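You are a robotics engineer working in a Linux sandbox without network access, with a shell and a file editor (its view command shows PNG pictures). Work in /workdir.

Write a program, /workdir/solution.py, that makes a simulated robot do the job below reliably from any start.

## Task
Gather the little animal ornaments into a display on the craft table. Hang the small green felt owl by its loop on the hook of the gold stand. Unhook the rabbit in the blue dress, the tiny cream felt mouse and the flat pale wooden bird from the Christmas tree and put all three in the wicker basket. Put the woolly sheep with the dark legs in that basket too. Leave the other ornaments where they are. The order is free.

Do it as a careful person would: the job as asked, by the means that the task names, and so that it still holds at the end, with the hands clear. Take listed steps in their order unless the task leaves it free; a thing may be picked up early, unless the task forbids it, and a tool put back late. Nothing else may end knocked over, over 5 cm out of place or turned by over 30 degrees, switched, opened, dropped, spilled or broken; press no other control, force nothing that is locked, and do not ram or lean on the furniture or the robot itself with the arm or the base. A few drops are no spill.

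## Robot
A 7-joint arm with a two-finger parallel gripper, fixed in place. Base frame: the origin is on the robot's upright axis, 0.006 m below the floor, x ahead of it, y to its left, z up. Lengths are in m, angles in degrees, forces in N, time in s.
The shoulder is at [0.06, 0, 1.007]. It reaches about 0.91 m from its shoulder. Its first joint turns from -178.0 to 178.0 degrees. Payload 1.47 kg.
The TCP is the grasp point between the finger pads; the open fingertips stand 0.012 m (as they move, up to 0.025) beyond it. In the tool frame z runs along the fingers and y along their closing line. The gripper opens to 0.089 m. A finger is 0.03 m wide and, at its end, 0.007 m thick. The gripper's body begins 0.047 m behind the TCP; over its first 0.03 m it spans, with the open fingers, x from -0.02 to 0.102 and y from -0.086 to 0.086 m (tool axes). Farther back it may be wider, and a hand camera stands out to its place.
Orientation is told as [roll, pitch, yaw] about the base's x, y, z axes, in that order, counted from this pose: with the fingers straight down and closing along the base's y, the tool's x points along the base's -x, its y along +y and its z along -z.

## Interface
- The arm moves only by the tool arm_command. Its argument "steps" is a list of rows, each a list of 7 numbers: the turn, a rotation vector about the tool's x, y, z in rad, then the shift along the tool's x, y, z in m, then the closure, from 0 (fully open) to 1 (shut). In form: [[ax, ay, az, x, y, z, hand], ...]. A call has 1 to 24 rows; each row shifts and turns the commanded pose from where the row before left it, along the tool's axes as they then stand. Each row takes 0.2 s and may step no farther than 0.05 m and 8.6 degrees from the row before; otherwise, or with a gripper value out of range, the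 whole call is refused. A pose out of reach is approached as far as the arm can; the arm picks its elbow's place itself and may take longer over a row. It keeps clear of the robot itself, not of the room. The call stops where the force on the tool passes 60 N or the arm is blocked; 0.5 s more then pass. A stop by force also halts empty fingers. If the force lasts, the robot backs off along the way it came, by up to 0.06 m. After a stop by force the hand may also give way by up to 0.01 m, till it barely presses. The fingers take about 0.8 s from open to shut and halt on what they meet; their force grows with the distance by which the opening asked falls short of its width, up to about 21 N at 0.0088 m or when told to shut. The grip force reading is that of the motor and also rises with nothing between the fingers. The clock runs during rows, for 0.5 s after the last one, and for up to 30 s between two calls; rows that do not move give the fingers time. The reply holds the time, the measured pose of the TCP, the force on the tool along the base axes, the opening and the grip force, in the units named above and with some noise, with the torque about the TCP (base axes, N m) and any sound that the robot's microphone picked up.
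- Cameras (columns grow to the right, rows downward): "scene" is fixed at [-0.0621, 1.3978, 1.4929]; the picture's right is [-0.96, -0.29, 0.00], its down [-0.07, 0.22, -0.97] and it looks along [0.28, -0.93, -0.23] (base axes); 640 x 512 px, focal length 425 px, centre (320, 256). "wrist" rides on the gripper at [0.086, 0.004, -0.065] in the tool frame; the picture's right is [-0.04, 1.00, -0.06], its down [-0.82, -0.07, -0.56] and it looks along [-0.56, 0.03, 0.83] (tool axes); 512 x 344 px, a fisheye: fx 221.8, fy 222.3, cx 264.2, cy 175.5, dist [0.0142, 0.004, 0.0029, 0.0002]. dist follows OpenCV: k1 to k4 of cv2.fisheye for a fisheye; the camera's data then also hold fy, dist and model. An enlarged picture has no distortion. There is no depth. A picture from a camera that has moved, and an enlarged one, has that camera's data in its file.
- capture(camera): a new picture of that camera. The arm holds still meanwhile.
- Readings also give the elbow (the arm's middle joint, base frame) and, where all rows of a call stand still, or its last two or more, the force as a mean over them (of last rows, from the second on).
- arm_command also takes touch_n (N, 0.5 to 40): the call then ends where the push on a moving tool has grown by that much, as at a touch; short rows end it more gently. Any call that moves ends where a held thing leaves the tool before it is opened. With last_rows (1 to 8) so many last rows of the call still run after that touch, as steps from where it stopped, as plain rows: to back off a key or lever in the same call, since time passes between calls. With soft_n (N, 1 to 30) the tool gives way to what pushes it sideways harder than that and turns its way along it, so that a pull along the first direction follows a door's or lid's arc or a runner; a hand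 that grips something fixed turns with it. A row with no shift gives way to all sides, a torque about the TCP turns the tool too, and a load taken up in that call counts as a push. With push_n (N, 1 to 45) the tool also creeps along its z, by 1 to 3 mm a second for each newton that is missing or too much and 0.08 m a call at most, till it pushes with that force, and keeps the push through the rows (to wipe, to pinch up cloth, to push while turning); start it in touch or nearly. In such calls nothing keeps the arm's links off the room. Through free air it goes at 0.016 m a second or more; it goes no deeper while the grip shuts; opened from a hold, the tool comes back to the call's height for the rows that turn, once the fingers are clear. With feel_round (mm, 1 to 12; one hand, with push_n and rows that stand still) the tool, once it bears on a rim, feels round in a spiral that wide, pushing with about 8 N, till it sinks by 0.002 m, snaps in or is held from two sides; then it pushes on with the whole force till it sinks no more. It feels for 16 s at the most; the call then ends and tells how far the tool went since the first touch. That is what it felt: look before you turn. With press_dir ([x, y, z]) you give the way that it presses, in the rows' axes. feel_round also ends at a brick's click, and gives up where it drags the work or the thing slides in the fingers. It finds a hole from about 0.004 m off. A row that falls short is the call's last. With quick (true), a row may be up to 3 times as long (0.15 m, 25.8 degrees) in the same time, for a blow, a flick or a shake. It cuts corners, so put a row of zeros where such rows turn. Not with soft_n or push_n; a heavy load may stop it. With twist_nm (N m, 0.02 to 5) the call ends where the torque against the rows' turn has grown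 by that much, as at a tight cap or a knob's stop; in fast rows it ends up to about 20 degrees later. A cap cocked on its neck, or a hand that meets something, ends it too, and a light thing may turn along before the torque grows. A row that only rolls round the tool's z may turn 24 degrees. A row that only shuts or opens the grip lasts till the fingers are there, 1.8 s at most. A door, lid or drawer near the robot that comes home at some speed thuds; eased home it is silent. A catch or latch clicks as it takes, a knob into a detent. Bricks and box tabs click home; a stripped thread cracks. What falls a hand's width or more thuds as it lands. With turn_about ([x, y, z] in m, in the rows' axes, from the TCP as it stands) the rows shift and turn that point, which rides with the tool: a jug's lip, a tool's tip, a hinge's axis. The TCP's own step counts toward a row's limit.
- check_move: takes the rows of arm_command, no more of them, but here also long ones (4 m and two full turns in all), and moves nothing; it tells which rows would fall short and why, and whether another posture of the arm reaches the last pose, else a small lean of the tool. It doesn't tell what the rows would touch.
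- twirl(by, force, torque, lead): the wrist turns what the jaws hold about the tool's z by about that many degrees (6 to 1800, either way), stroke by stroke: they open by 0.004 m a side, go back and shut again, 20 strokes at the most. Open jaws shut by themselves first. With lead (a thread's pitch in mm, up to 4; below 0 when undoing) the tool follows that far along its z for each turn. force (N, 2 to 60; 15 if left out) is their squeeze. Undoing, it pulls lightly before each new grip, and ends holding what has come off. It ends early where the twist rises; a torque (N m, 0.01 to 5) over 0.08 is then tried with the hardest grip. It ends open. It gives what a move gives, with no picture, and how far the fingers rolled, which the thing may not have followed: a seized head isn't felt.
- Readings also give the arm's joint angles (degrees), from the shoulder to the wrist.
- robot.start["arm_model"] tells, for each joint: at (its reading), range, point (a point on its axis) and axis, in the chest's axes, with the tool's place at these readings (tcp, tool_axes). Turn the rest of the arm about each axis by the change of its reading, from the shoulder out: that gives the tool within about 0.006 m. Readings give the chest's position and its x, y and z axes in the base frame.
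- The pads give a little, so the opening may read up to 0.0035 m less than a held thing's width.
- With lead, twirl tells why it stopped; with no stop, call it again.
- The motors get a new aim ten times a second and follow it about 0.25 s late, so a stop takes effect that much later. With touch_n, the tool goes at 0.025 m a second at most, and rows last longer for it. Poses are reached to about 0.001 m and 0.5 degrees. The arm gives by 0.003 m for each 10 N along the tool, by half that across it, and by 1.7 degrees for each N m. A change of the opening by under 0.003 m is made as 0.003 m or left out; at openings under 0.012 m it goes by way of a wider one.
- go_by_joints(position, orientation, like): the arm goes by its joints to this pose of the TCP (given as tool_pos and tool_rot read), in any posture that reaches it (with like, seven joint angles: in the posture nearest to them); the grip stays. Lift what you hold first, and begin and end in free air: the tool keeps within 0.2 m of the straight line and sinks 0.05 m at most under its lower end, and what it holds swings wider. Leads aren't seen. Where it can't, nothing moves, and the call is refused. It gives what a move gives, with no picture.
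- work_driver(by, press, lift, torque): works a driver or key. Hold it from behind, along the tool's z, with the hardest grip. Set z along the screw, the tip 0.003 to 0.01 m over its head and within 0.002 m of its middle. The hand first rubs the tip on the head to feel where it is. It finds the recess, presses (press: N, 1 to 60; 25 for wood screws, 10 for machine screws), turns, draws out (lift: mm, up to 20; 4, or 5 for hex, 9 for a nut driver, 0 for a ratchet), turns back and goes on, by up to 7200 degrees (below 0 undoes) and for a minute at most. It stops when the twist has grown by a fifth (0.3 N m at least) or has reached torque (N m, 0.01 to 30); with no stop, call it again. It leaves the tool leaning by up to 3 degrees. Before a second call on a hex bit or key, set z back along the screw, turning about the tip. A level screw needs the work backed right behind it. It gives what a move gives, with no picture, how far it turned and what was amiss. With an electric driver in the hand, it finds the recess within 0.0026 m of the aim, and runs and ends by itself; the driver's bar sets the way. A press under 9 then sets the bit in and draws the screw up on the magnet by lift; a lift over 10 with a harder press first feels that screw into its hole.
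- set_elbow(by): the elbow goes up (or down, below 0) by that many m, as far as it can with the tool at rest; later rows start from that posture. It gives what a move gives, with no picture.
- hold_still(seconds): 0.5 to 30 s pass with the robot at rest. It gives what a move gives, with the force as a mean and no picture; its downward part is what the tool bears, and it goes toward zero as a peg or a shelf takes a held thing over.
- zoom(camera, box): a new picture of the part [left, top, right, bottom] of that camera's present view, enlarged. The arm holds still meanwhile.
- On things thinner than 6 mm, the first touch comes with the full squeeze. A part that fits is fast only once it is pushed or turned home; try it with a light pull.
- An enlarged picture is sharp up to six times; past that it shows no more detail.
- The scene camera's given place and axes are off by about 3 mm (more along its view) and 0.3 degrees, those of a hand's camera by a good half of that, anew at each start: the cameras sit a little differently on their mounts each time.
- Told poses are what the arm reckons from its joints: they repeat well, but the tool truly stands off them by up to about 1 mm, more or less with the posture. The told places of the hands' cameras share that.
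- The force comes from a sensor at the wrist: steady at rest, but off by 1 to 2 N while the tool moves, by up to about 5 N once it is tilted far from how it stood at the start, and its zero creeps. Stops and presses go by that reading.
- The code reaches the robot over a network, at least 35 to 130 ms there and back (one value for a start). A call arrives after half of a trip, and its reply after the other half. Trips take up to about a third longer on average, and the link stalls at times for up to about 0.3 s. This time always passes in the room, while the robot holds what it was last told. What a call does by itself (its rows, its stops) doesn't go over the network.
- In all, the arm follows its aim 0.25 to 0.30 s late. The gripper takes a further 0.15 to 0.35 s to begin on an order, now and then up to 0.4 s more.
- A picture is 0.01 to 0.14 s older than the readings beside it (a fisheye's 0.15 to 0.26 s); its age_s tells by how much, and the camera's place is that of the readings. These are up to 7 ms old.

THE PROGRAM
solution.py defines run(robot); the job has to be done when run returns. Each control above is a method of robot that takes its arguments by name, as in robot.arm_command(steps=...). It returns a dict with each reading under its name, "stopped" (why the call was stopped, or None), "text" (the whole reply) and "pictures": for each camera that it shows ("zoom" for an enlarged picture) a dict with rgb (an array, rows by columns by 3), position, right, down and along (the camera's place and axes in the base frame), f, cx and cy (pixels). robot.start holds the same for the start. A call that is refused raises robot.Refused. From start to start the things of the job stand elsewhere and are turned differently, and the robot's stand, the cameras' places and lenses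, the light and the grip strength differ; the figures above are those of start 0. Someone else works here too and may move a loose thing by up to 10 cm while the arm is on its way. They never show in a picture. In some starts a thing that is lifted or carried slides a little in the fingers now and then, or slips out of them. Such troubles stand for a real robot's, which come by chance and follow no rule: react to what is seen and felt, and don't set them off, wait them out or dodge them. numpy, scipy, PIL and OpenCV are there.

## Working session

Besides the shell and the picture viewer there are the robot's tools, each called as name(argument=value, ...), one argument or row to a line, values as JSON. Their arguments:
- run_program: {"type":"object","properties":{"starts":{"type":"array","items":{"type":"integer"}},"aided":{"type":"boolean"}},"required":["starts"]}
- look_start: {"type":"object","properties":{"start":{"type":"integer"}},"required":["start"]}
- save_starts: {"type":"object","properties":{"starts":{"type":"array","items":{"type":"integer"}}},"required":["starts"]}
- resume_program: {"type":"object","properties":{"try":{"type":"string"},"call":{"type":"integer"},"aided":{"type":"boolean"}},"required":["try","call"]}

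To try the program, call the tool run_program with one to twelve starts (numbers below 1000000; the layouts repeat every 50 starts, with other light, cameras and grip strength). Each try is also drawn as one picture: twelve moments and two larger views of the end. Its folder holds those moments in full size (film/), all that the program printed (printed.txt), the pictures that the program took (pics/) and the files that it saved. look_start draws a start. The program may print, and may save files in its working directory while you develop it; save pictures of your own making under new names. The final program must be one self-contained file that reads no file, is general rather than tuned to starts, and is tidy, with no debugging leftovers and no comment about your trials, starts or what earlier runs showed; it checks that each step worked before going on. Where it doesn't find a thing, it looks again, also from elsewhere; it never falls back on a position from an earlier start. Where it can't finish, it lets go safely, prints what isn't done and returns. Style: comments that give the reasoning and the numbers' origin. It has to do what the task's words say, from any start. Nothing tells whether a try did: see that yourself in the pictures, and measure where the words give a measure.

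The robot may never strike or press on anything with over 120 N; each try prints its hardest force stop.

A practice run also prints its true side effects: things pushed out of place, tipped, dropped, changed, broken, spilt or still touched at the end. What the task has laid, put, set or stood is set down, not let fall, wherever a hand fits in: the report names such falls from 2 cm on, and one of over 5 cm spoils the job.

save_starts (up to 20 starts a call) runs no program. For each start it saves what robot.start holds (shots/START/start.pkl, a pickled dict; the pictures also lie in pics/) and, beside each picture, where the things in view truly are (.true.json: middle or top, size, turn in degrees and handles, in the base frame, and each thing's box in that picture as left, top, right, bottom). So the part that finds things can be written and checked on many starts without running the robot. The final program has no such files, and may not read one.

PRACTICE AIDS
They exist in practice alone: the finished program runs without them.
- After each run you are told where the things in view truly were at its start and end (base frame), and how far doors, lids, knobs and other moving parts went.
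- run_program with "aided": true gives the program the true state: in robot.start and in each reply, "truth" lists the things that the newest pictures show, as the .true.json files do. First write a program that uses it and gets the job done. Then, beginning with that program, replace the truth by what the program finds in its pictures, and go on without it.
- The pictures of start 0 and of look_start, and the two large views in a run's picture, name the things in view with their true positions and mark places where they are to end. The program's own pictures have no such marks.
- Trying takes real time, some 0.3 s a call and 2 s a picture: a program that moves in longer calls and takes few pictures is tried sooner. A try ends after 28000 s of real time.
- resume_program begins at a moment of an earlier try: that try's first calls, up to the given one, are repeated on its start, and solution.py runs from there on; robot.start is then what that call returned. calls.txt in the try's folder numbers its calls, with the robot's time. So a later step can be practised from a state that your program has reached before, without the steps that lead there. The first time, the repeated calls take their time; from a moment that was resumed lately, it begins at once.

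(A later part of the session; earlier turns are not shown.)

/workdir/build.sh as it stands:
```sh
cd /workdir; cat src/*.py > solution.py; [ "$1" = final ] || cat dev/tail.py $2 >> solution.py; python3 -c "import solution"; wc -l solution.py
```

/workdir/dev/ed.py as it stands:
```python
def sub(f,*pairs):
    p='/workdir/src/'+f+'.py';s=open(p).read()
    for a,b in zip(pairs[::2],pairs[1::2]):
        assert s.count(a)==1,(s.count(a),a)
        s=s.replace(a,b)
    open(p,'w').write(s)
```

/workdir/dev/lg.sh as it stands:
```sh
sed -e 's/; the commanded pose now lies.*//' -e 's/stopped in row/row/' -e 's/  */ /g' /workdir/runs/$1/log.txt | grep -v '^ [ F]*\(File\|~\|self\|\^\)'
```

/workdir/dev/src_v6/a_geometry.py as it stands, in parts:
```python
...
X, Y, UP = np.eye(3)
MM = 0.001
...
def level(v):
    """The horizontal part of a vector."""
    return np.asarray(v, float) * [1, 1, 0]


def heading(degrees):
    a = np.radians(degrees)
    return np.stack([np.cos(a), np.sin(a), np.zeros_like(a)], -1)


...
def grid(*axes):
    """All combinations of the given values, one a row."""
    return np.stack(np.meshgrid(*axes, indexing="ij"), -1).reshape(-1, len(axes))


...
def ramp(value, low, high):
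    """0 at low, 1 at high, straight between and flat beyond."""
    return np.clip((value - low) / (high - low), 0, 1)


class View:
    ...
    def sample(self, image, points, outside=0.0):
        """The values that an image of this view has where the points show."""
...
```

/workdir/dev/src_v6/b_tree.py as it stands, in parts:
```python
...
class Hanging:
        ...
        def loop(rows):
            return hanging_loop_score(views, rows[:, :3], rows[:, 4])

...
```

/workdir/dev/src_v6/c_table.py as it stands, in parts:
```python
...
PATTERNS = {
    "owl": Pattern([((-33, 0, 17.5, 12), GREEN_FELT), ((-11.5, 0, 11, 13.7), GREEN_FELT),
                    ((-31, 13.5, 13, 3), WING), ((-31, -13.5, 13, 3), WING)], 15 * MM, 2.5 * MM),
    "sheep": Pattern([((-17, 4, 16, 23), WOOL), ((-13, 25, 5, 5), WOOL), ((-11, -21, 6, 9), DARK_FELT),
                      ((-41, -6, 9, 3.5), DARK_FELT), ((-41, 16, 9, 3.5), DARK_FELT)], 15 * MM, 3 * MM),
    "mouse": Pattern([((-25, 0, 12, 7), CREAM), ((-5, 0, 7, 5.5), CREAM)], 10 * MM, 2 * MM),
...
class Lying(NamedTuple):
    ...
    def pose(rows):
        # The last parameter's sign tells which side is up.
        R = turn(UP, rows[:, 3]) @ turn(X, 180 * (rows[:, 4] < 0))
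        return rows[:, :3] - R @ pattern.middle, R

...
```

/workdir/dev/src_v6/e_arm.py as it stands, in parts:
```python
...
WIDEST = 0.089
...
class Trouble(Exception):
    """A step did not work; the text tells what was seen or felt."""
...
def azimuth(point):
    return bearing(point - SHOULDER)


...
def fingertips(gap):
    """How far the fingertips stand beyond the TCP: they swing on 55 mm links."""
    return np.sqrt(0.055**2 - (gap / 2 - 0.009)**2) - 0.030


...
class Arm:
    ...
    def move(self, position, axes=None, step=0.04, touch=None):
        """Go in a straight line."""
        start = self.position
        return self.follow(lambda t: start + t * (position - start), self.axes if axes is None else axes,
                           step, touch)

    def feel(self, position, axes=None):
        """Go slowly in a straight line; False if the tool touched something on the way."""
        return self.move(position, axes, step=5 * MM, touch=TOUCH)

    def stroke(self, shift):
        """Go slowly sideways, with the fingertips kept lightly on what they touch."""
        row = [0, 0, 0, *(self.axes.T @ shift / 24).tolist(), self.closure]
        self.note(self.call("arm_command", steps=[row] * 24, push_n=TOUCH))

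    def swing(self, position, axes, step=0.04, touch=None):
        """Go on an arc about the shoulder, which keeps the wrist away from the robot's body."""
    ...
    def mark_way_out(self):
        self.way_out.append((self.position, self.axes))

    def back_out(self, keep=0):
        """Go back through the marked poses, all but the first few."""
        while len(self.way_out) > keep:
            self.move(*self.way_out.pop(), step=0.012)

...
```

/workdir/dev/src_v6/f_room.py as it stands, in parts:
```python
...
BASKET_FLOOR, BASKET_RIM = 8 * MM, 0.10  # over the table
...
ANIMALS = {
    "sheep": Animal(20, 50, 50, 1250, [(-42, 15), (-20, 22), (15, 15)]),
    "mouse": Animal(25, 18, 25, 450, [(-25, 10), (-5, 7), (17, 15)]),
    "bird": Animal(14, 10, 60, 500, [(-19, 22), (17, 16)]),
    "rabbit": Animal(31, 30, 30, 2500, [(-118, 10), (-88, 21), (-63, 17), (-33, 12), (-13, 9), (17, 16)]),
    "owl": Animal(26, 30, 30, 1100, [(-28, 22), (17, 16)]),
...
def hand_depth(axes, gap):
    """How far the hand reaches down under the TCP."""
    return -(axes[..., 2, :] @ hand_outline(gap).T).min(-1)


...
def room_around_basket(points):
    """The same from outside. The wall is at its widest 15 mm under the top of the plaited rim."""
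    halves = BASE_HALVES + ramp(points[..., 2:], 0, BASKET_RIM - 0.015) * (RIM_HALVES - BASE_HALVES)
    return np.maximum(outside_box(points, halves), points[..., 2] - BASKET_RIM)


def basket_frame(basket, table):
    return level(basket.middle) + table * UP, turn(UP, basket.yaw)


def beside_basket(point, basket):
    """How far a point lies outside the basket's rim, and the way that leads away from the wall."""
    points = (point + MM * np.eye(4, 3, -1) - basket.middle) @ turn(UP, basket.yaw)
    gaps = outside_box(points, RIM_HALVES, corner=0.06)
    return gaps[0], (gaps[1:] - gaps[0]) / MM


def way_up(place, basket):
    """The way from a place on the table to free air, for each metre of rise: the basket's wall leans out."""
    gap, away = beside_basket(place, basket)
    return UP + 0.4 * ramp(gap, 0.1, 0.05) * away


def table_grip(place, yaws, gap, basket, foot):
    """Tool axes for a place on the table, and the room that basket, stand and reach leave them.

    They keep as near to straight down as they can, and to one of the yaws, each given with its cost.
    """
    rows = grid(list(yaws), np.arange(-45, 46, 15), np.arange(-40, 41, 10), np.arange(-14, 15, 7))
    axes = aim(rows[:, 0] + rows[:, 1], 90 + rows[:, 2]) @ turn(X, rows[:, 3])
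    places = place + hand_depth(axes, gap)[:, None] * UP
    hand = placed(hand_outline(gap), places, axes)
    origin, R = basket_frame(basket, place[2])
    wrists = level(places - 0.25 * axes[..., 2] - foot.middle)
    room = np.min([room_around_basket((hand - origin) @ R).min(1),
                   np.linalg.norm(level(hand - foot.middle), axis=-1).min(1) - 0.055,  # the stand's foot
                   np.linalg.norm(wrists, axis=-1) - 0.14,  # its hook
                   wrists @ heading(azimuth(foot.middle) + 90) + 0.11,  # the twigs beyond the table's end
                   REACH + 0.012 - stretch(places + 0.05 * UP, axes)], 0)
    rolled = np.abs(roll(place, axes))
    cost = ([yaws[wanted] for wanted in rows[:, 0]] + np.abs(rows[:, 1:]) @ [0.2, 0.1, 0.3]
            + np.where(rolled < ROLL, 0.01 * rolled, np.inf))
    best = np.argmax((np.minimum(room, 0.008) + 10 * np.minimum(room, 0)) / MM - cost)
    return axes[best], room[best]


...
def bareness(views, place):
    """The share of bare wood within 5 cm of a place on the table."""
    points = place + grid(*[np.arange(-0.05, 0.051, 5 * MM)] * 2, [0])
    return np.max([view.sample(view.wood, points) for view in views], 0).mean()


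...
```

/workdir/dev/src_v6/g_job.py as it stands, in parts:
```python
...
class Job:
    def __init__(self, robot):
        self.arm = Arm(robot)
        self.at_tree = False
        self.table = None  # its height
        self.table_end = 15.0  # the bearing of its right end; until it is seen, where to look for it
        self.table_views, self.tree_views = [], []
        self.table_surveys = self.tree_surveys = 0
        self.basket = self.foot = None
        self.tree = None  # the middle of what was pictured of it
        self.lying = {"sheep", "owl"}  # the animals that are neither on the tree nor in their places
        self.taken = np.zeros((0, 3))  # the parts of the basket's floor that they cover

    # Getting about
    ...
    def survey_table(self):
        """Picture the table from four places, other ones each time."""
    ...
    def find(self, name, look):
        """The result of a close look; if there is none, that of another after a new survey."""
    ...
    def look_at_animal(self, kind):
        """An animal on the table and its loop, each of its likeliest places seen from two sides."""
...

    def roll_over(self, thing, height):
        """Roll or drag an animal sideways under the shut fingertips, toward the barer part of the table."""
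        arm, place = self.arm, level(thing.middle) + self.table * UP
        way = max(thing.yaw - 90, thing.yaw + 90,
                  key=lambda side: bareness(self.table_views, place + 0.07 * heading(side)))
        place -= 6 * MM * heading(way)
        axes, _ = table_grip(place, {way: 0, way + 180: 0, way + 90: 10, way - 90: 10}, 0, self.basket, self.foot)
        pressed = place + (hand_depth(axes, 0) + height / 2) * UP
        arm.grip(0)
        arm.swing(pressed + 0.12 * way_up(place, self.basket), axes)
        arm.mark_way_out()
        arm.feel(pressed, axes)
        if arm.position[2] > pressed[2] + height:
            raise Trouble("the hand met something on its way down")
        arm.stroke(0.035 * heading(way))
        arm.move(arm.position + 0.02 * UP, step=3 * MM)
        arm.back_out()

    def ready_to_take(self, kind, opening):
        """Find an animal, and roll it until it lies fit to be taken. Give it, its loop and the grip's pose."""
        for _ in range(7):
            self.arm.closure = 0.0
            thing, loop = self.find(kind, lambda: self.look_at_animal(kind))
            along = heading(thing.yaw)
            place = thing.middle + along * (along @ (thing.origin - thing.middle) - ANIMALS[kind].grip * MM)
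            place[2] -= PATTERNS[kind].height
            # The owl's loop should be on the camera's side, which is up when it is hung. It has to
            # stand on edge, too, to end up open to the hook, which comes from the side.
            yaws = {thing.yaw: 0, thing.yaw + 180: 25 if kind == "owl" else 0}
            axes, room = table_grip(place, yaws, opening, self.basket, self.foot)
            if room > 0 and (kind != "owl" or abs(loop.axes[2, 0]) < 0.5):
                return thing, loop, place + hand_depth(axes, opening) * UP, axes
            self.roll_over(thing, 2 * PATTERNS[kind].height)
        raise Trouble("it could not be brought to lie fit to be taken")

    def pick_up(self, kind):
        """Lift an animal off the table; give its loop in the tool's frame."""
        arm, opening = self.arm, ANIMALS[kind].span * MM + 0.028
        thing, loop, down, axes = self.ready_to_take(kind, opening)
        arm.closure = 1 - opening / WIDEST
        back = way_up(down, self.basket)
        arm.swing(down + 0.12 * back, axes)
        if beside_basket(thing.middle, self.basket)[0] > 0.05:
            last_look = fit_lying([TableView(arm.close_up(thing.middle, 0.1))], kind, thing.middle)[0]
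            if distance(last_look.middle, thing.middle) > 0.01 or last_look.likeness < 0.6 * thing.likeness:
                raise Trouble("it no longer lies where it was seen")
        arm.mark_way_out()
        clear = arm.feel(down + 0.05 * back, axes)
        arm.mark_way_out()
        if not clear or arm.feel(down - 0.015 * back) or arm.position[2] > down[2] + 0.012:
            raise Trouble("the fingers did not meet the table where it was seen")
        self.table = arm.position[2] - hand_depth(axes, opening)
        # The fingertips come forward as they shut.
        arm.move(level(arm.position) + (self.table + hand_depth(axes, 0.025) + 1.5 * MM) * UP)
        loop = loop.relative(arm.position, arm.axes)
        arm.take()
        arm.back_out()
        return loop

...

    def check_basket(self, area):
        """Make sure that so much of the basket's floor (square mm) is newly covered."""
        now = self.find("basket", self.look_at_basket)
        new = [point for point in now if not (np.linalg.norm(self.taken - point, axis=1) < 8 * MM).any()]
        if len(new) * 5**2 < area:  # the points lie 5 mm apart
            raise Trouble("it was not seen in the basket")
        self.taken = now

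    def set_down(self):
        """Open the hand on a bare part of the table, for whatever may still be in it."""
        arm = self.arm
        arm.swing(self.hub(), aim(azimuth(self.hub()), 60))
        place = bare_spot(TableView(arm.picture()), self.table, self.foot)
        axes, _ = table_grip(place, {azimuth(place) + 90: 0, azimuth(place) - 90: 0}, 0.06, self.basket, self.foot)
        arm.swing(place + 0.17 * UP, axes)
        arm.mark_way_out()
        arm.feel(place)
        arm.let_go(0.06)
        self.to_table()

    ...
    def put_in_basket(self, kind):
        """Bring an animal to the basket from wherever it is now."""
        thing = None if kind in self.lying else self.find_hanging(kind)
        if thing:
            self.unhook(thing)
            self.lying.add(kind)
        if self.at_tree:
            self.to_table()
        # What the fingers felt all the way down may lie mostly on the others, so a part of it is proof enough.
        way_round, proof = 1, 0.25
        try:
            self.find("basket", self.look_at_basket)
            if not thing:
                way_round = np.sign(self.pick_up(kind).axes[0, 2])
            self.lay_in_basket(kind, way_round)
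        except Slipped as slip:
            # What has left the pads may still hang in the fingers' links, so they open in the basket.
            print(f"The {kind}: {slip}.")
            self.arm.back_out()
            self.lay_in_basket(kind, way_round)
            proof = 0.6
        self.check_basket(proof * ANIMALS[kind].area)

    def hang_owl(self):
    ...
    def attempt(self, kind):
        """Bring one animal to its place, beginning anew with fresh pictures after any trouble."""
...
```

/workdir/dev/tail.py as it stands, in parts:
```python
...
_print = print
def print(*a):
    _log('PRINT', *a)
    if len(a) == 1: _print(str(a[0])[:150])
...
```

View /workdir/pics/m.png

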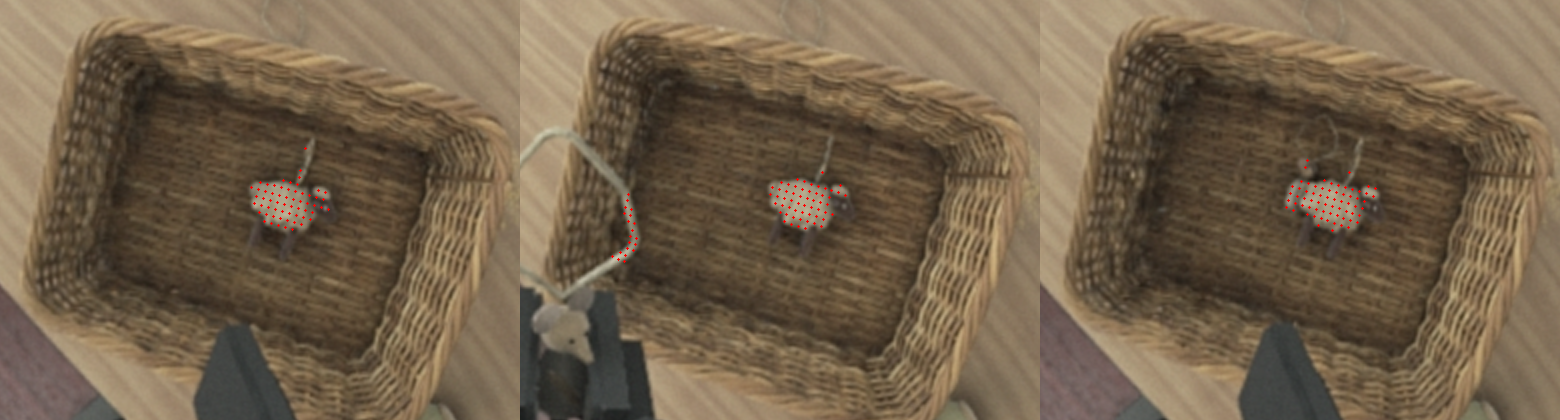

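```bash
cd /workdir/dev; python3 - <<'E'
from ed import *
sub('f_room',
'''def way_up(place, basket):
    """The way from a place on the table to free air, for each metre of rise: the basket's wall leans out."""
    gap, away = beside_basket(place, basket)
    return UP + 0.4 * ramp(gap, 0.1, 0.05) * away


def table_grip(place, yaws, gap, basket, foot):
    """Tool axes for a place on the table, and the room that basket, stand and reach leave them.

    They keep as near to straight down as they can, and to one of the yaws, each given with its cost.
    """
''',
'''def way_up(place, hand, basket):
    """The steepest way up from the table that leads the hand and an animal in it past the basket's leaning wall."""
    ways = UP + np.outer(np.arange(0, 0.41, 0.1), beside_basket(place, basket)[1])
    points = np.vstack([hand, place + 0.035 * heading(np.arange(0.0, 360, 45))])
    swept = points + ways[:, None, None] * np.arange(0.02, BASKET_RIM, 0.01)[:, None, None]
    origin, R = basket_frame(basket, place[2])
    return ways[np.argmax(np.minimum(room_around_basket((swept - origin) @ R).min((1, 2)), 0.015))]


class Grip(NamedTuple):
    position: np.ndarray  # of the TCP, with the fingertips on the table
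    axes: np.ndarray
    room: float  # what basket, stand and reach leave it; negative if it does not fit
    way_up: np.ndarray  # to free air, for each metre of rise


def table_grip(place, yaws, gap, basket, foot):
    """A grip at a place on the table, as near as it can be to straight down and to one of {yaw: its cost}."""
''',
'''    return axes[best], room[best]
''',
'''    return Grip(places[best], axes[best], room[best], way_up(place, hand[best], basket))
''',
'''    """The share of bare wood within 5 cm of a place on the table."""
    points = place + grid(*[np.arange(-0.05, 0.051, 5 * MM)] * 2, [0])
    return np.max([view.sample(view.wood, points) for view in views], 0).mean()
''',
'''    """The share of bare wood within 6 cm of a place on the table, the nearer parts counting more."""
    offsets = grid(*[np.arange(-0.06, 0.061, 5 * MM)] * 2, [0])
    bare = np.max([view.sample(view.wood, place + offsets) for view in views], 0)
    return np.average(bare, weights=ramp(np.linalg.norm(offsets, axis=1), 0.06, 0))
''')
sub('g_job',
'''        self.taken = np.zeros((0, 3))  # the parts of the basket's floor that they cover
''',
'''        self.hemmed_in = set()  # those of them beside which a finger has met something
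        self.taken = np.zeros((0, 3))  # the parts of the basket's floor that animals cover
''',
'''    def roll_over(self, thing, height):
        """Roll or drag an animal sideways under the shut fingertips, toward the barer part of the table."""
        arm, place = self.arm, level(thing.middle) + self.table * UP
        way = max(thing.yaw - 90, thing.yaw + 90,
                  key=lambda side: bareness(self.table_views, place + 0.07 * heading(side)))
        place -= 6 * MM * heading(way)
        axes, _ = table_grip(place, {way: 0, way + 180: 0, way + 90: 10, way - 90: 10}, 0, self.basket, self.foot)
        pressed = place + (hand_depth(axes, 0) + height / 2) * UP
        arm.grip(0)
        arm.swing(pressed + 0.12 * way_up(place, self.basket), axes)
        arm.mark_way_out()
        arm.feel(pressed, axes)
''',
'''    def roll_over(self, thing, height, ways):
        """Roll or drag an animal under the shut fingertips, along that bearing which leads to the barest wood."""
        arm, place = self.arm, level(thing.middle) + self.table * UP
        way = max(ways, key=lambda yaw: bareness(self.table_views, place + 0.065 * heading(yaw)))
        place -= 6 * MM * heading(way)
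        grip = table_grip(place, {way: 0, way + 180: 0, way + 90: 10, way - 90: 10}, 0, self.basket, self.foot)
        pressed = grip.position + height / 2 * UP
        arm.grip(0)
        arm.swing(pressed + 0.12 * grip.way_up, grip.axes)
        arm.mark_way_out()
        arm.feel(pressed, grip.axes)
''',
'''Give it, its loop and the grip's pose."""''', '''Give it, its loop and the grip."""''',
'''            axes, room = table_grip(place, yaws, opening, self.basket, self.foot)
            if room > 0 and (kind != "owl" or abs(loop.axes[2, 0]) < 0.5):
                return thing, loop, place + hand_depth(axes, opening) * UP, axes
            self.roll_over(thing, 2 * PATTERNS[kind].height)
''',
'''            grip = table_grip(place, yaws, opening, self.basket, self.foot)
            if grip.room < 0 or kind in self.hemmed_in:
                sides = [0, 90, 180, 270]
            elif kind == "owl" and abs(loop.axes[2, 0]) > 0.5:
                sides = [90, 270]
            else:
                return thing, loop, grip
            self.hemmed_in.discard(kind)
            self.roll_over(thing, 2 * PATTERNS[kind].height, np.add(thing.yaw, sides))
''',
'''        thing, loop, down, axes = self.ready_to_take(kind, opening)
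        arm.closure = 1 - opening / WIDEST
        back = way_up(down, self.basket)
''',
'''        thing, loop, (down, axes, _, back) = self.ready_to_take(kind, opening)
        arm.closure = 1 - opening / WIDEST
''',
'''            raise Trouble("the fingers did not meet the table where it was seen")
''',
'''            self.hemmed_in.add(kind)
            raise Trouble("the fingers did not meet the table where it was seen")
''',
'''    def check_basket(self, area):
        """Make sure that so much of the basket's floor (square mm) is newly covered."""
        now = self.find("basket", self.look_at_basket)
        new = [point for point in now if not (np.linalg.norm(self.taken - point, axis=1) < 8 * MM).any()]
        if len(new) * 5**2 < area:  # the points lie 5 mm apart
            raise Trouble("it was not seen in the basket")
        self.taken = now
''',
'''    def check_basket(self, kind, felt):
        """Make sure that an animal has arrived; `felt` tells whether the pads held it all the way down."""
        now = self.find("basket", self.look_at_basket)
        new = [point for point in now if not (np.linalg.norm(self.taken - point, axis=1) < 8 * MM).any()]
        share = len(new) * 5**2 / ANIMALS[kind].area  # the points lie 5 mm apart
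        if not felt and share < 0.6:
            raise Trouble("it was not seen in the basket")
        if share < 0.25:
            # It may be hidden among the others. If the hand has dragged it out again, it lies on the table.
            self.survey_table()
            if self.look_at_animal(kind):
                raise Trouble("it lies beside the basket")
        self.taken = now
''',
'''        # What the fingers felt all the way down may lie mostly on the others, so a part of it is proof enough.
        way_round, proof = 1, 0.25
''',
'''        way_round, felt = 1, True
''',
'''            proof = 0.6
        self.check_basket(proof * ANIMALS[kind].area)
''',
'''            felt = False
        self.check_basket(kind, felt)
''',
'''        axes, _ = table_grip(place, {azimuth(place) + 90: 0, azimuth(place) - 90: 0}, 0.06, self.basket, self.foot)
        arm.swing(place + 0.17 * UP, axes)
''',
'''        grip = table_grip(place, {azimuth(place) + 90: 0, azimuth(place) - 90: 0}, 0.06, self.basket, self.foot)
        arm.swing(place + 0.17 * UP, grip.axes)
''')
E
cat > x11.py <<'E'

def _run(robot):
    job = Job(robot); job.table_end = 37.2; job.survey_table()
    _print(job.attempt("sheep"), job.attempt("owl"))
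E
cd ..; sh build.sh dev dev/x11.py; cat dev/x10.py
```

```text
1596 solution.py

def _run(robot):
    job = Job(robot); job.get_bearings(); job.survey_table(); arm = job.arm
    rnd = np.random.default_rng(int(abs(robot.start['tool_pos'][0]) * 1e4))
    for kind in 'owl', 'sheep':
        try:
            job.find('basket', job.look_at_basket)
            job.pick_up(kind)
            origin, R = basket_frame(job.basket, job.table)
            e = unit(level(arm.position - origin)) @ turn(UP, -20 if kind == 'sheep' else 5)
            end = min((origin + t * e for t in np.arange(0, 0.3, 0.002)), key=lambda p: abs(beside_basket(p, job.basket)[0]))
            e = beside_basket(end, job.basket)[1]
            spot = end + 0.095 * e
            yaw = azimuth(spot) + wrap(bearing(e) + 90 + rnd.uniform(-40, 40) - azimuth(spot), 180)
            axes, _ = table_grip(spot, {yaw: 0}, 0.06, job.basket, job.foot)
            arm.swing(spot + 0.15 * UP, axes); arm.feel(spot); arm.let_go(0.06); arm.move(spot + 0.15 * UP)
            arm.grip(0)
            end += rnd.uniform(0.018, 0.03) * e
            axes, _ = table_grip(end, {bearing(e): 0, bearing(e) + 180: 0}, 0, job.basket, job.foot)
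            low = (hand_depth(axes, 0) + 0.006) * UP
            arm.swing(spot + 0.05 * e + 0.12 * UP, axes); arm.feel(spot + 0.05 * e + low, axes)
            arm.feel(end + low)
            arm.move(arm.position + 0.04 * e + 0.02 * UP, step=0.01); arm.move(arm.position + 0.12 * UP)
            arm.closure = 0.0
        except Trouble as e:
            print('trouble ' + str(e)); job.recover()
        job.survey_table()
        print('---', kind)
        print(f'{kind} {job.attempt(kind)}'); job.recover()
    job.recover()
```

resume_program(
  try="041_start372",
  call=51,
)

```text
start 372: the program ran to its end; ended at 417 s after 184 calls; force stops 1, the hardest at 60 N; side effects: none; picture: runs/042_start372/film.png
truly, at the start (base frame, m): felt owl ornament middle [0.4, 0.323, 0.776], turned 48.0 degrees; display stand hook top [0.503, 0.506, 1.065], turned -149.0 degrees; wicker basket middle [0.176, 0.493, 0.813], turned 30.0 degrees; felt rabbit ornament middle [0.606, -0.273, 1.593], turned -44.0 degrees; felt mouse ornament middle [0.581, -0.195, 1.521], turned -44.0 degrees; felt sheep ornament middle [0.338, 0.218, 0.776], turned 50.0 degrees; large lace bow middle [0.457, -0.316, 1.13], turned -44.0 degrees; teal paper honeycomb ball middle [0.707, 0.009, 1.306], turned -44.0 degrees; large ribbon bow middle [0.481, -0.395, 1.242], turned -44.0 degrees; pink paper honeycomb drop middle [0.518, -0.387, 1.067], turned -44.0 degrees
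truly, at the end (base frame, m): felt owl ornament middle [0.499, 0.515, 1.026], turned 155.0 degrees; display stand hook top [0.503, 0.506, 1.065], turned -149.0 degrees; wicker basket middle [0.176, 0.494, 0.813], turned 30.0 degrees; felt rabbit ornament middle [0.606, -0.273, 1.593], turned -44.0 degrees; felt mouse ornament middle [0.581, -0.195, 1.521], turned -44.0 degrees; felt sheep ornament middle [0.145, 0.519, 0.784], turned -148.0 degrees; ornament display stand middle [0.523, 0.474, 0.918], turned -149.0 degrees; mint paper honeycomb ball middle [0.538, 0.755, 0.824], turned 132.0 degrees; green fold-out ornament cover middle [0.24, 0.673, 0.765], turned to -0.0 degrees (shut 0.0, open 355.0); small cream paper honeycomb ball middle [0.688, 0.603, 0.804], turned 128.0 degrees; brown paper honeycomb drop middle [0.611, 0.699, 0.798], turned -107.0 degrees; bauble middle [0.716, 0.172, 1.047], turned -44.0 degrees; shallow card tray middle [0.604, 0.714, 0.785], turned -45.0 degrees
truly, parts that move: green fold-out ornament cover turns from 0 (shut) to 355 (open) degrees: -0 at the start, -0 to -0 on the way, -0 at the end; right table drawer slides from 0 (shut) to 320 (open) mm: 0 at the start, 0 to 0 on the way, 0 at the end; brown fold-out ornament cover turns from 0 (shut) to 355 (open) degrees: 354.8 at the start, 354.8 to 354.8 on the way, 354.8 at the end
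The sheep: the fingers did not meet the table where it was seen.
The sheep: the fingers did not meet the table where it was seen.
The sheep: the fingers did not meet the table where it was seen.
True True
```

```bash
cd /workdir; sh dev/lg.sh 042_start372 | grep -E "roll_over|stroke|PRINT|pick_up|fit:sheep/2|force" | cut -c1-190
```

```text
 FIT Lying fit:sheep/2 likeness=0.74 middle=[0.346 0.303 0.778] yaw=342.64 origin=[0.364 0.295 0.778]
19 pick_up:1280 t117 [0.345 0.304 0.899] [ 38 -5 9 134 1 51 63] [-0.3 0.2 -0.1] 0.0781 0.0
21 pick_up:1286 t121 [0.345 0.304 0.828] [ 38 3 9 139 -1 38 65] [0. 0.4 0.1] 0.0781 0.1
22 pick_up:1288 t123 [0.346 0.304 0.798] [ 38 8 9 140 -2 33 66] [-0.3 0.4 0. ] 0.0781 0.2 row 8: TOUCH
PRINT The sheep: the fingers did not meet the table where it was seen.
 FIT Lying fit:sheep/2 likeness=0.73 middle=[0.347 0.304 0.776] yaw=345.05 origin=[0.365 0.297 0.776]
43 roll_over:1243 t156 [0.33 0.227 0.9 ] [ 38 -30 1 162 6 30 -12] [-0.3 0.4 0. ] 0.0 19.6
44 roll_over:1244 t159 [0.353 0.303 0.915] [ 25 -6 21 132 3 53 59] [-0.3 -0.2 0. ] 0.0 19.5
45 roll_over:1246 t164 [0.353 0.304 0.814] [ 25 6 21 138 -4 36 64] [-0.2 0.1 0.2] 0.0 19.8 row 23: TOUCH
46 stroke:761 t169 [0.317 0.312 0.805] [ 28 5 23 142 -3 33 68] [-0.1 0.1 0. ] 0.0 19.9
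47 roll_over:1250 t171 [0.318 0.313 0.826] [ 27 2 23 142 -1 37 66] [-0.1 0.1 -0.4] 0.0 20.2
48 roll_over:1251 t174 [0.353 0.302 0.915] [ 25 -6 20 132 3 54 59] [0. 0.2 0. ] 0.0 19.6
 FIT Lying fit:sheep/2 likeness=0.73 middle=[0.345 0.304 0.776] yaw=345.19 origin=[0.363 0.297 0.776]
53 pick_up:1280 t183 [0.344 0.304 0.897] [ 26 -5 21 135 3 50 60] [-0.2 0.2 -0.1] 0.0781 0.0
55 pick_up:1286 t186 [0.345 0.305 0.828] [ 26 3 21 139 -2 38 63] [-0.3 -0.1 0. ] 0.0781 0.1
56 pick_up:1288 t189 [0.345 0.303 0.796] [ 26 8 20 140 -5 32 65] [-0.2 0.2 -0.1] 0.0781 0.0 row 9: TOUCH
PRINT The sheep: the fingers did not meet the table where it was seen.
 FIT Lying fit:sheep/2 likeness=0.73 middle=[0.344 0.304 0.776] yaw=342.59 origin=[0.362 0.295 0.776]
77 roll_over:1243 t222 [0.326 0.228 0.901] [ 48 -31 -9 163 -4 30 -4] [-0.6 0.3 0. ] 0.0 21.0
78 roll_over:1244 t225 [0.349 0.302 0.914] [ 37 -6 9 133 1 53 63] [ 0. -0.2 0.2] 0.0 20.9
79 roll_over:1246 t230 [0.35 0.301 0.813] [ 37 6 9 139 -2 36 64] [-0.2 -0.1 -0.1] 0.0 21.5 row 22: TOUCH
80 stroke:761 t235 [0.315 0.312 0.806] [ 39 4 11 142 -2 34 69] [-0.3 -0.1 0.1] 0.0 21.0
81 roll_over:1250 t238 [0.316 0.312 0.826] [ 39 1 12 142 0 37 68] [-0.3 0.2 -0.1] 0.0 20.9
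82 roll_over:1251 t241 [0.348 0.303 0.913] [ 37 -6 10 133 1 53 63] [-0.2 -0.1 -0.1] 0.0 21.3
 FIT Lying fit:sheep/2 likeness=0.74 middle=[0.341 0.303 0.775] yaw=346.5 origin=[0.36 0.296 0.775]
87 pick_up:1280 t250 [0.341 0.304 0.897] [ 36 -5 11 135 1 50 60] [-0.6 -0.2 0.1] 0.0781 0.0
89 pick_up:1286 t254 [0.341 0.302 0.826] [ 36 3 11 140 -1 37 61] [-0.4 0. 0.1] 0.0781 0.1
90 pick_up:1288 t256 [0.341 0.303 0.791] [ 36 8 11 141 -3 31 63] [-0.4 -0.1 0.4] 0.0781 0.0 row 9: TOUCH
PRINT The sheep: the fingers did not meet the table where it was seen.
 FIT Lying fit:sheep/2 likeness=0.74 middle=[0.341 0.303 0.777] yaw=346.08 origin=[0.36 0.295 0.777]
111 roll_over:1243 t290 [0.323 0.227 0.9 ] [ 40 -31 0 163 4 30 -11] [-0.3 0.1 0.1] 0.0 19.0
112 roll_over:1244 t292 [0.347 0.3 0.914] [ 27 -7 19 134 2 53 58] [-0.2 0.2 0. ] 0.0 19.2
113 roll_over:1246 t297 [0.347 0.301 0.814] [ 27 5 20 140 -4 35 63] [ 0.1 -0.2 0.1] 0.0 18.9 row 22: TOUCH
114 stroke:761 t301 [0.324 0.306 0.812] [ 28 4 21 142 -2 35 65] [-1.3 0.4 2.3] 0.0 19.9 stops so far: 1, the hardest at 60 N row 18: the force on the tool passed its limit at 60 N (the readi
115 roll_over:1250 t303 [0.325 0.306 0.833] [ 28 1 21 141 0 39 63] [-0.1 0.1 0. ] 0.0 19.3 stops so far: 1, the hardest at 60 N
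116 roll_over:1251 t305 [0.347 0.3 0.913] [ 27 -7 20 134 2 53 58] [-0.5 0. 0. ] 0.0 19.7 stops so far: 1, the hardest at 60 N
 FIT Lying fit:sheep/2 likeness=0.73 middle=[0.331 0.305 0.775] yaw=340.19 origin=[0.349 0.296 0.775]
121 pick_up:1280 t314 [0.331 0.307 0.896] [ 26 -7 22 136 3 50 66] [-0.3 0. 0. ] 0.0781 0.0 stops so far: 1, the hardest at 60 N
123 pick_up:1286 t318 [0.33 0.305 0.826] [ 26 2 22 141 -1 38 69] [-0.4 0.1 0.2] 0.0781 0.0 stops so far: 1, the hardest at 60 N
124 pick_up:1288 t321 [0.331 0.306 0.779] [ 27 10 21 142 -7 29 74] [-0.6 -0.2 1. ] 0.0781 0.2 stops so far: 1, the hardest at 60 N row 11: TOUCH
125 pick_up:1293 t322 [0.33 0.305 0.789] [ 26 8 22 142 -6 31 72] [-0.3 0. -0.1] 0.0781 0.0 stops so far: 1, the hardest at 60 N
128 pick_up:1296 t328 [0.331 0.305 0.824] [ 26 3 22 140 -2 37 70] [-0.2 0.3 0. ] 0.0301 21.7 stops so far: 1, the hardest at 60 N
129 pick_up:1296 t329 [0.33 0.306 0.897] [ 26 -7 22 136 3 50 66] [-0.3 0. -0.2] 0.0301 21.0 stops so far: 1, the hardest at 60 N
154 pick_up:1280 t372 [0.379 0.299 0.907] [ 21 -13 22 146 13 28 35] [-0.1 0.2 0.4] 0.0579 0.1 stops so far: 1, the hardest at 60 N
155 pick_up:1280 t375 [0.387 0.338 0.904] [ 16 5 31 123 -3 53 97] [-0.2 0.4 0.2] 0.0579 0.0 stops so far: 1, the hardest at 60 N
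157 pick_up:1286 t378 [0.388 0.339 0.834] [ 18 13 29 127 -10 42 102] [ 0. -0.2 0.2] 0.0579 0.1 stops so far: 1, the hardest at 60 N
158 pick_up:1288 t381 [0.387 0.338 0.784] [ 20 19 26 128 -15 35 105] [0.1 0.6 1.1] 0.0579 0.4 stops so far: 1, the hardest at 60 N row 12: TOUCH
159 pick_up:1293 t382 [0.387 0.337 0.79 ] [ 20 19 26 128 -14 36 105] [-0.2 0.1 0.5] 0.0579 0.0 stops so far: 1, the hardest at 60 N
162 pick_up:1296 t387 [0.388 0.338 0.834] [ 18 13 28 127 -9 42 102] [0. 0.3 0. ] 0.0163 25.8 stops so far: 1, the hardest at 60 N
163 pick_up:1296 t389 [0.387 0.338 0.903] [ 17 5 30 123 -3 53 97] [-0.3 0.4 0.2] 0.0163 25.4 stops so far: 1, the hardest at 60 N
```

```bash
cd /workdir; python3 - <<'E'
import glob,re,numpy as np
from collections import Counter
c=Counter()
for f in sorted(glob.glob('runs/0[2-4]*/log.txt')):
    L=open(f).read().split('\n')
    for i,l in enumerate(L):
        if ' stroke:' in l:
            def fit(rng):
                for j in rng:
                    m=re.search(r'FIT Lying (sheep|owl|mouse|bird|rabbit)/2 .*middle=\[([^\]]*)\]',L[j])
                    if m and not re.search(r'FIT Lying \w+/2',L[j-1]): return m.group(1),np.array(m.group(2).split(),float)
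            a,b=fit(range(i,0,-1)),fit(range(i,len(L)))
            if not a: continue
            c[a[0]]+=1
            if a[0]!='owl' or 'limit' in l: print(f,a[0],b and np.round(1000*np.linalg.norm((a[1]-b[1])[:2])),'limit' in l)
print(c)
E
```

```text
runs/032_start153/log.txt sheep 205.0 False
runs/032_start153/log.txt sheep 204.0 False
runs/032_start153/log.txt sheep 206.0 False
runs/032_start153/log.txt sheep 203.0 False
runs/032_start153/log.txt sheep 203.0 False
runs/032_start153/log.txt sheep 206.0 False
runs/032_start153/log.txt sheep 1.0 False
runs/032_start153/log.txt sheep 1.0 False
runs/032_start153/log.txt sheep 0.0 False
runs/032_start153/log.txt sheep 0.0 False
runs/032_start153/log.txt sheep 2.0 False
runs/032_start153/log.txt sheep 0.0 False
runs/032_start153/log.txt sheep 2.0 False
runs/032_start153/log.txt sheep 2.0 False
runs/032_start153/log.txt sheep 1.0 False
runs/032_start153/log.txt sheep 2.0 False
runs/032_start153/log.txt sheep 3.0 False
runs/032_start153/log.txt sheep 1.0 False
runs/032_start153/log.txt sheep 1.0 False
runs/032_start153/log.txt sheep 2.0 False
runs/032_start153/log.txt sheep 204.0 False
runs/032_start153/log.txt sheep 204.0 False
runs/032_start153/log.txt sheep 204.0 False
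runs/032_start153/log.txt sheep 204.0 False
runs/032_start153/log.txt sheep 203.0 False
runs/032_start153/log.txt sheep 205.0 False
runs/032_start153/log.txt sheep 204.0 False
runs/032_start153/log.txt sheep 4.0 False
runs/032_start153/log.txt sheep 3.0 False
runs/032_start153/log.txt sheep 2.0 False
runs/032_start153/log.txt sheep 2.0 False
runs/032_start153/log.txt sheep 1.0 False
runs/032_start153/log.txt sheep 0.0 False
runs/032_start153/log.txt sheep 1.0 False
runs/032_start153/log.txt sheep 207.0 False
runs/042_start372/log.txt sheep 3.0 False
runs/042_start372/log.txt sheep 4.0 False
runs/042_start372/log.txt sheep 10.0 True
Counter({'sheep': 38, 'owl': 11})
```

```bash
cd /workdir/dev; python3 - <<'E'
from ed import *
s=open('/workdir/src/g_job.py').read()
a=s.index('    def roll_over('); b=s.index('    def ready_to_take(')
sub('g_job', s[a:b],
'''    def set_fingertips(self, thing, sides, behind, height):
        """Put the shut fingertips down a little behind an animal's middle, on what is about so high there.

        Of the given sides, counted from its head, they face the one with the barest wood. Give that direction.
        """
        arm, place = self.arm, level(thing.middle) + self.table * UP
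        options = []
        for yaw in np.add(thing.yaw, sides):
            start, end = place - behind * heading(yaw), place + 0.065 * heading(yaw)
            grip = table_grip(start, {yaw: 0, yaw + 180: 0, yaw + 90: 10, yaw - 90: 10}, 0, self.basket, self.foot)
            merit = bareness(self.table_views, start) + bareness(self.table_views, end) + 30 * min(grip.room, 0)
            options.append((merit, yaw, grip))
        _, yaw, grip = max(options)
        touching = grip.position + height * UP
        arm.grip(0)
        arm.swing(touching + 0.12 * grip.way_up, grip.axes)
        arm.mark_way_out()
        arm.feel(touching - 0.015 * grip.way_up, grip.axes)
        if arm.position[2] > touching[2] + 0.015:
            raise Trouble("the hand met something on its way down")
        return heading(yaw)

    def roll_over(self, owl):
        """Roll the owl sideways under the fingertips."""
        self.arm.stroke(0.035 * self.set_fingertips(owl, [-90, 90], 6 * MM, 2 * PATTERNS["owl"].height))
        self.arm.move(self.arm.position + 0.02 * UP, step=3 * MM)
        self.arm.back_out()

    def shove(self, thing, length):
        """Push an animal about 4 cm over the table, from any side but that of its loop."""
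        arm, behind = self.arm, length / 2 + 0.02
        way = self.set_fingertips(thing, np.arange(-120, 121, 30), behind, 0)
        arm.move(arm.position + 2 * MM * UP)
        arm.mark_way_out()
        arm.feel(arm.position + (behind + 0.01) * way)
        arm.back_out()

''',
'''and roll it until it lies fit''','''and shift it until it lies fit''',
'''            if grip.room < 0 or kind in self.hemmed_in:
                sides = [0, 90, 180, 270]
            elif kind == "owl" and abs(loop.axes[2, 0]) > 0.5:
                sides = [90, 270]
            else:
                return thing, loop, grip
            self.hemmed_in.discard(kind)
            self.roll_over(thing, 2 * PATTERNS[kind].height, np.add(thing.yaw, sides))
''',
'''            if grip.room > 0 and kind not in self.hemmed_in and (kind != "owl" or abs(loop.axes[2, 0]) < 0.5):
                return thing, loop, grip
            self.hemmed_in.discard(kind)
            if kind == "owl":
                self.roll_over(thing)
            else:
                self.shove(thing, PATTERNS[kind].length)
''')
E
sed -i 's/axes, _ = table_grip(\(.*\))$/axes = table_grip(\1).axes/' x10.py; grep table_grip x10.py; cd ..; sh build.sh dev dev/x11.py
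```

```text
            axes = table_grip(spot, {yaw: 0}, 0.06, job.basket, job.foot).axes
            axes = table_grip(end, {bearing(e): 0, bearing(e) + 180: 0}, 0, job.basket, job.foot).axes
1615 solution.py
```

resume_program(
  try="041_start372",
  call=51,
)

```text
start 372: the program ran to its end; ended at 291 s after 117 calls; force stops 0; side effects: none; picture: runs/043_start372/film.png
truly, at the start (base frame, m): felt owl ornament middle [0.4, 0.323, 0.776], turned 48.0 degrees; display stand hook top [0.503, 0.506, 1.065], turned -149.0 degrees; wicker basket middle [0.176, 0.493, 0.813], turned 30.0 degrees; felt rabbit ornament middle [0.606, -0.273, 1.593], turned -44.0 degrees; felt mouse ornament middle [0.581, -0.195, 1.521], turned -44.0 degrees; felt sheep ornament middle [0.338, 0.218, 0.776], turned 50.0 degrees; large lace bow middle [0.457, -0.316, 1.13], turned -44.0 degrees; teal paper honeycomb ball middle [0.707, 0.009, 1.306], turned -44.0 degrees; large ribbon bow middle [0.481, -0.395, 1.242], turned -44.0 degrees; pink paper honeycomb drop middle [0.518, -0.387, 1.067], turned -44.0 degrees
truly, at the end (base frame, m): felt owl ornament middle [0.497, 0.516, 1.026], turned 156.0 degrees; display stand hook top [0.503, 0.506, 1.065], turned -149.0 degrees; wicker basket middle [0.176, 0.494, 0.813], turned 30.0 degrees; felt rabbit ornament middle [0.606, -0.273, 1.593], turned -44.0 degrees; felt mouse ornament middle [0.581, -0.195, 1.521], turned -44.0 degrees; felt sheep ornament middle [0.167, 0.529, 0.784], turned -146.0 degrees; ornament display stand middle [0.523, 0.474, 0.918], turned -149.0 degrees; mint paper honeycomb ball middle [0.538, 0.755, 0.824], turned 132.0 degrees; small cream paper honeycomb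 ball middle [0.688, 0.603, 0.804], turned 128.0 degrees; brown paper honeycomb drop middle [0.611, 0.699, 0.798], turned -107.0 degrees; green fold-out ornament cover middle [0.24, 0.673, 0.765], turned to -0.0 degrees (shut 0.0, open 355.0); bauble middle [0.716, 0.172, 1.047], turned -44.0 degrees; shallow card tray middle [0.604, 0.714, 0.785], turned -45.0 degrees
truly, parts that move: green fold-out ornament cover turns from 0 (shut) to 355 (open) degrees: -0 at the start, -0 to -0 on the way, -0 at the end; brown fold-out ornament cover turns from 0 (shut) to 355 (open) degrees: 354.8 at the start, 354.8 to 354.8 on the way, 354.8 at the end
The sheep: the fingers did not meet the table where it was seen.
True True
```

```bash
cd /workdir; sh dev/lg.sh 043_start372 | grep -E "shove|fingertips|PRINT|fit:sheep/2|force" | cut -c1-150; sh build.sh dev dev/x10.py
```

```text
 FIT Lying fit:sheep/2 likeness=0.75 middle=[0.346 0.304 0.775] yaw=345.47 origin=[0.365 0.297 0.775]
PRINT The sheep: the fingers did not meet the table where it was seen.
 FIT Lying fit:sheep/2 likeness=0.74 middle=[0.346 0.304 0.775] yaw=342.71 origin=[0.364 0.295 0.775]
43 set_fingertips:1250 t160 [0.327 0.227 0.907] [ 38 -31 2 162 6 32 -11] [-0.2 0.3 -0.2] 0.0 20.4
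44 set_fingertips:1251 t162 [0.326 0.282 0.907] [ 31 -23 16 155 16 30 34] [-0.5 0.2 0.1] 0.0 19.7
45 set_fingertips:1251 t164 [0.312 0.34 0.906] [ 19 -6 34 133 4 52 98] [-0.2 0.1 0. ] 0.0 19.1
46 set_fingertips:1253 t170 [0.312 0.339 0.787] [ 21 12 32 138 -12 32 109] [-0.3 0. 0.1] 0.0 19.8 row 24: TOUCH
47 shove:1268 t171 [0.312 0.339 0.789] [ 21 11 32 139 -11 32 109] [ 0. 0. -0.1] 0.0 19.8
48 shove:1270 t174 [0.352 0.296 0.789] [ 15 10 29 140 -9 32 100] [-0.3 -0.1 -0.1] 0.0 20.0
49 shove:1271 t176 [0.311 0.339 0.789] [ 21 11 31 139 -11 32 109] [ 0.2 0.3 -0.1] 0.0 20.0
50 shove:1271 t178 [0.312 0.34 0.906] [ 20 -5 33 133 4 52 98] [ 0. 0.6 -0.4] 0.0 19.7
 FIT Lying fit:sheep/2 likeness=0.72 middle=[0.383 0.262 0.776] yaw=-13.64 origin=[0.402 0.255 0.776]
1641 solution.py
```

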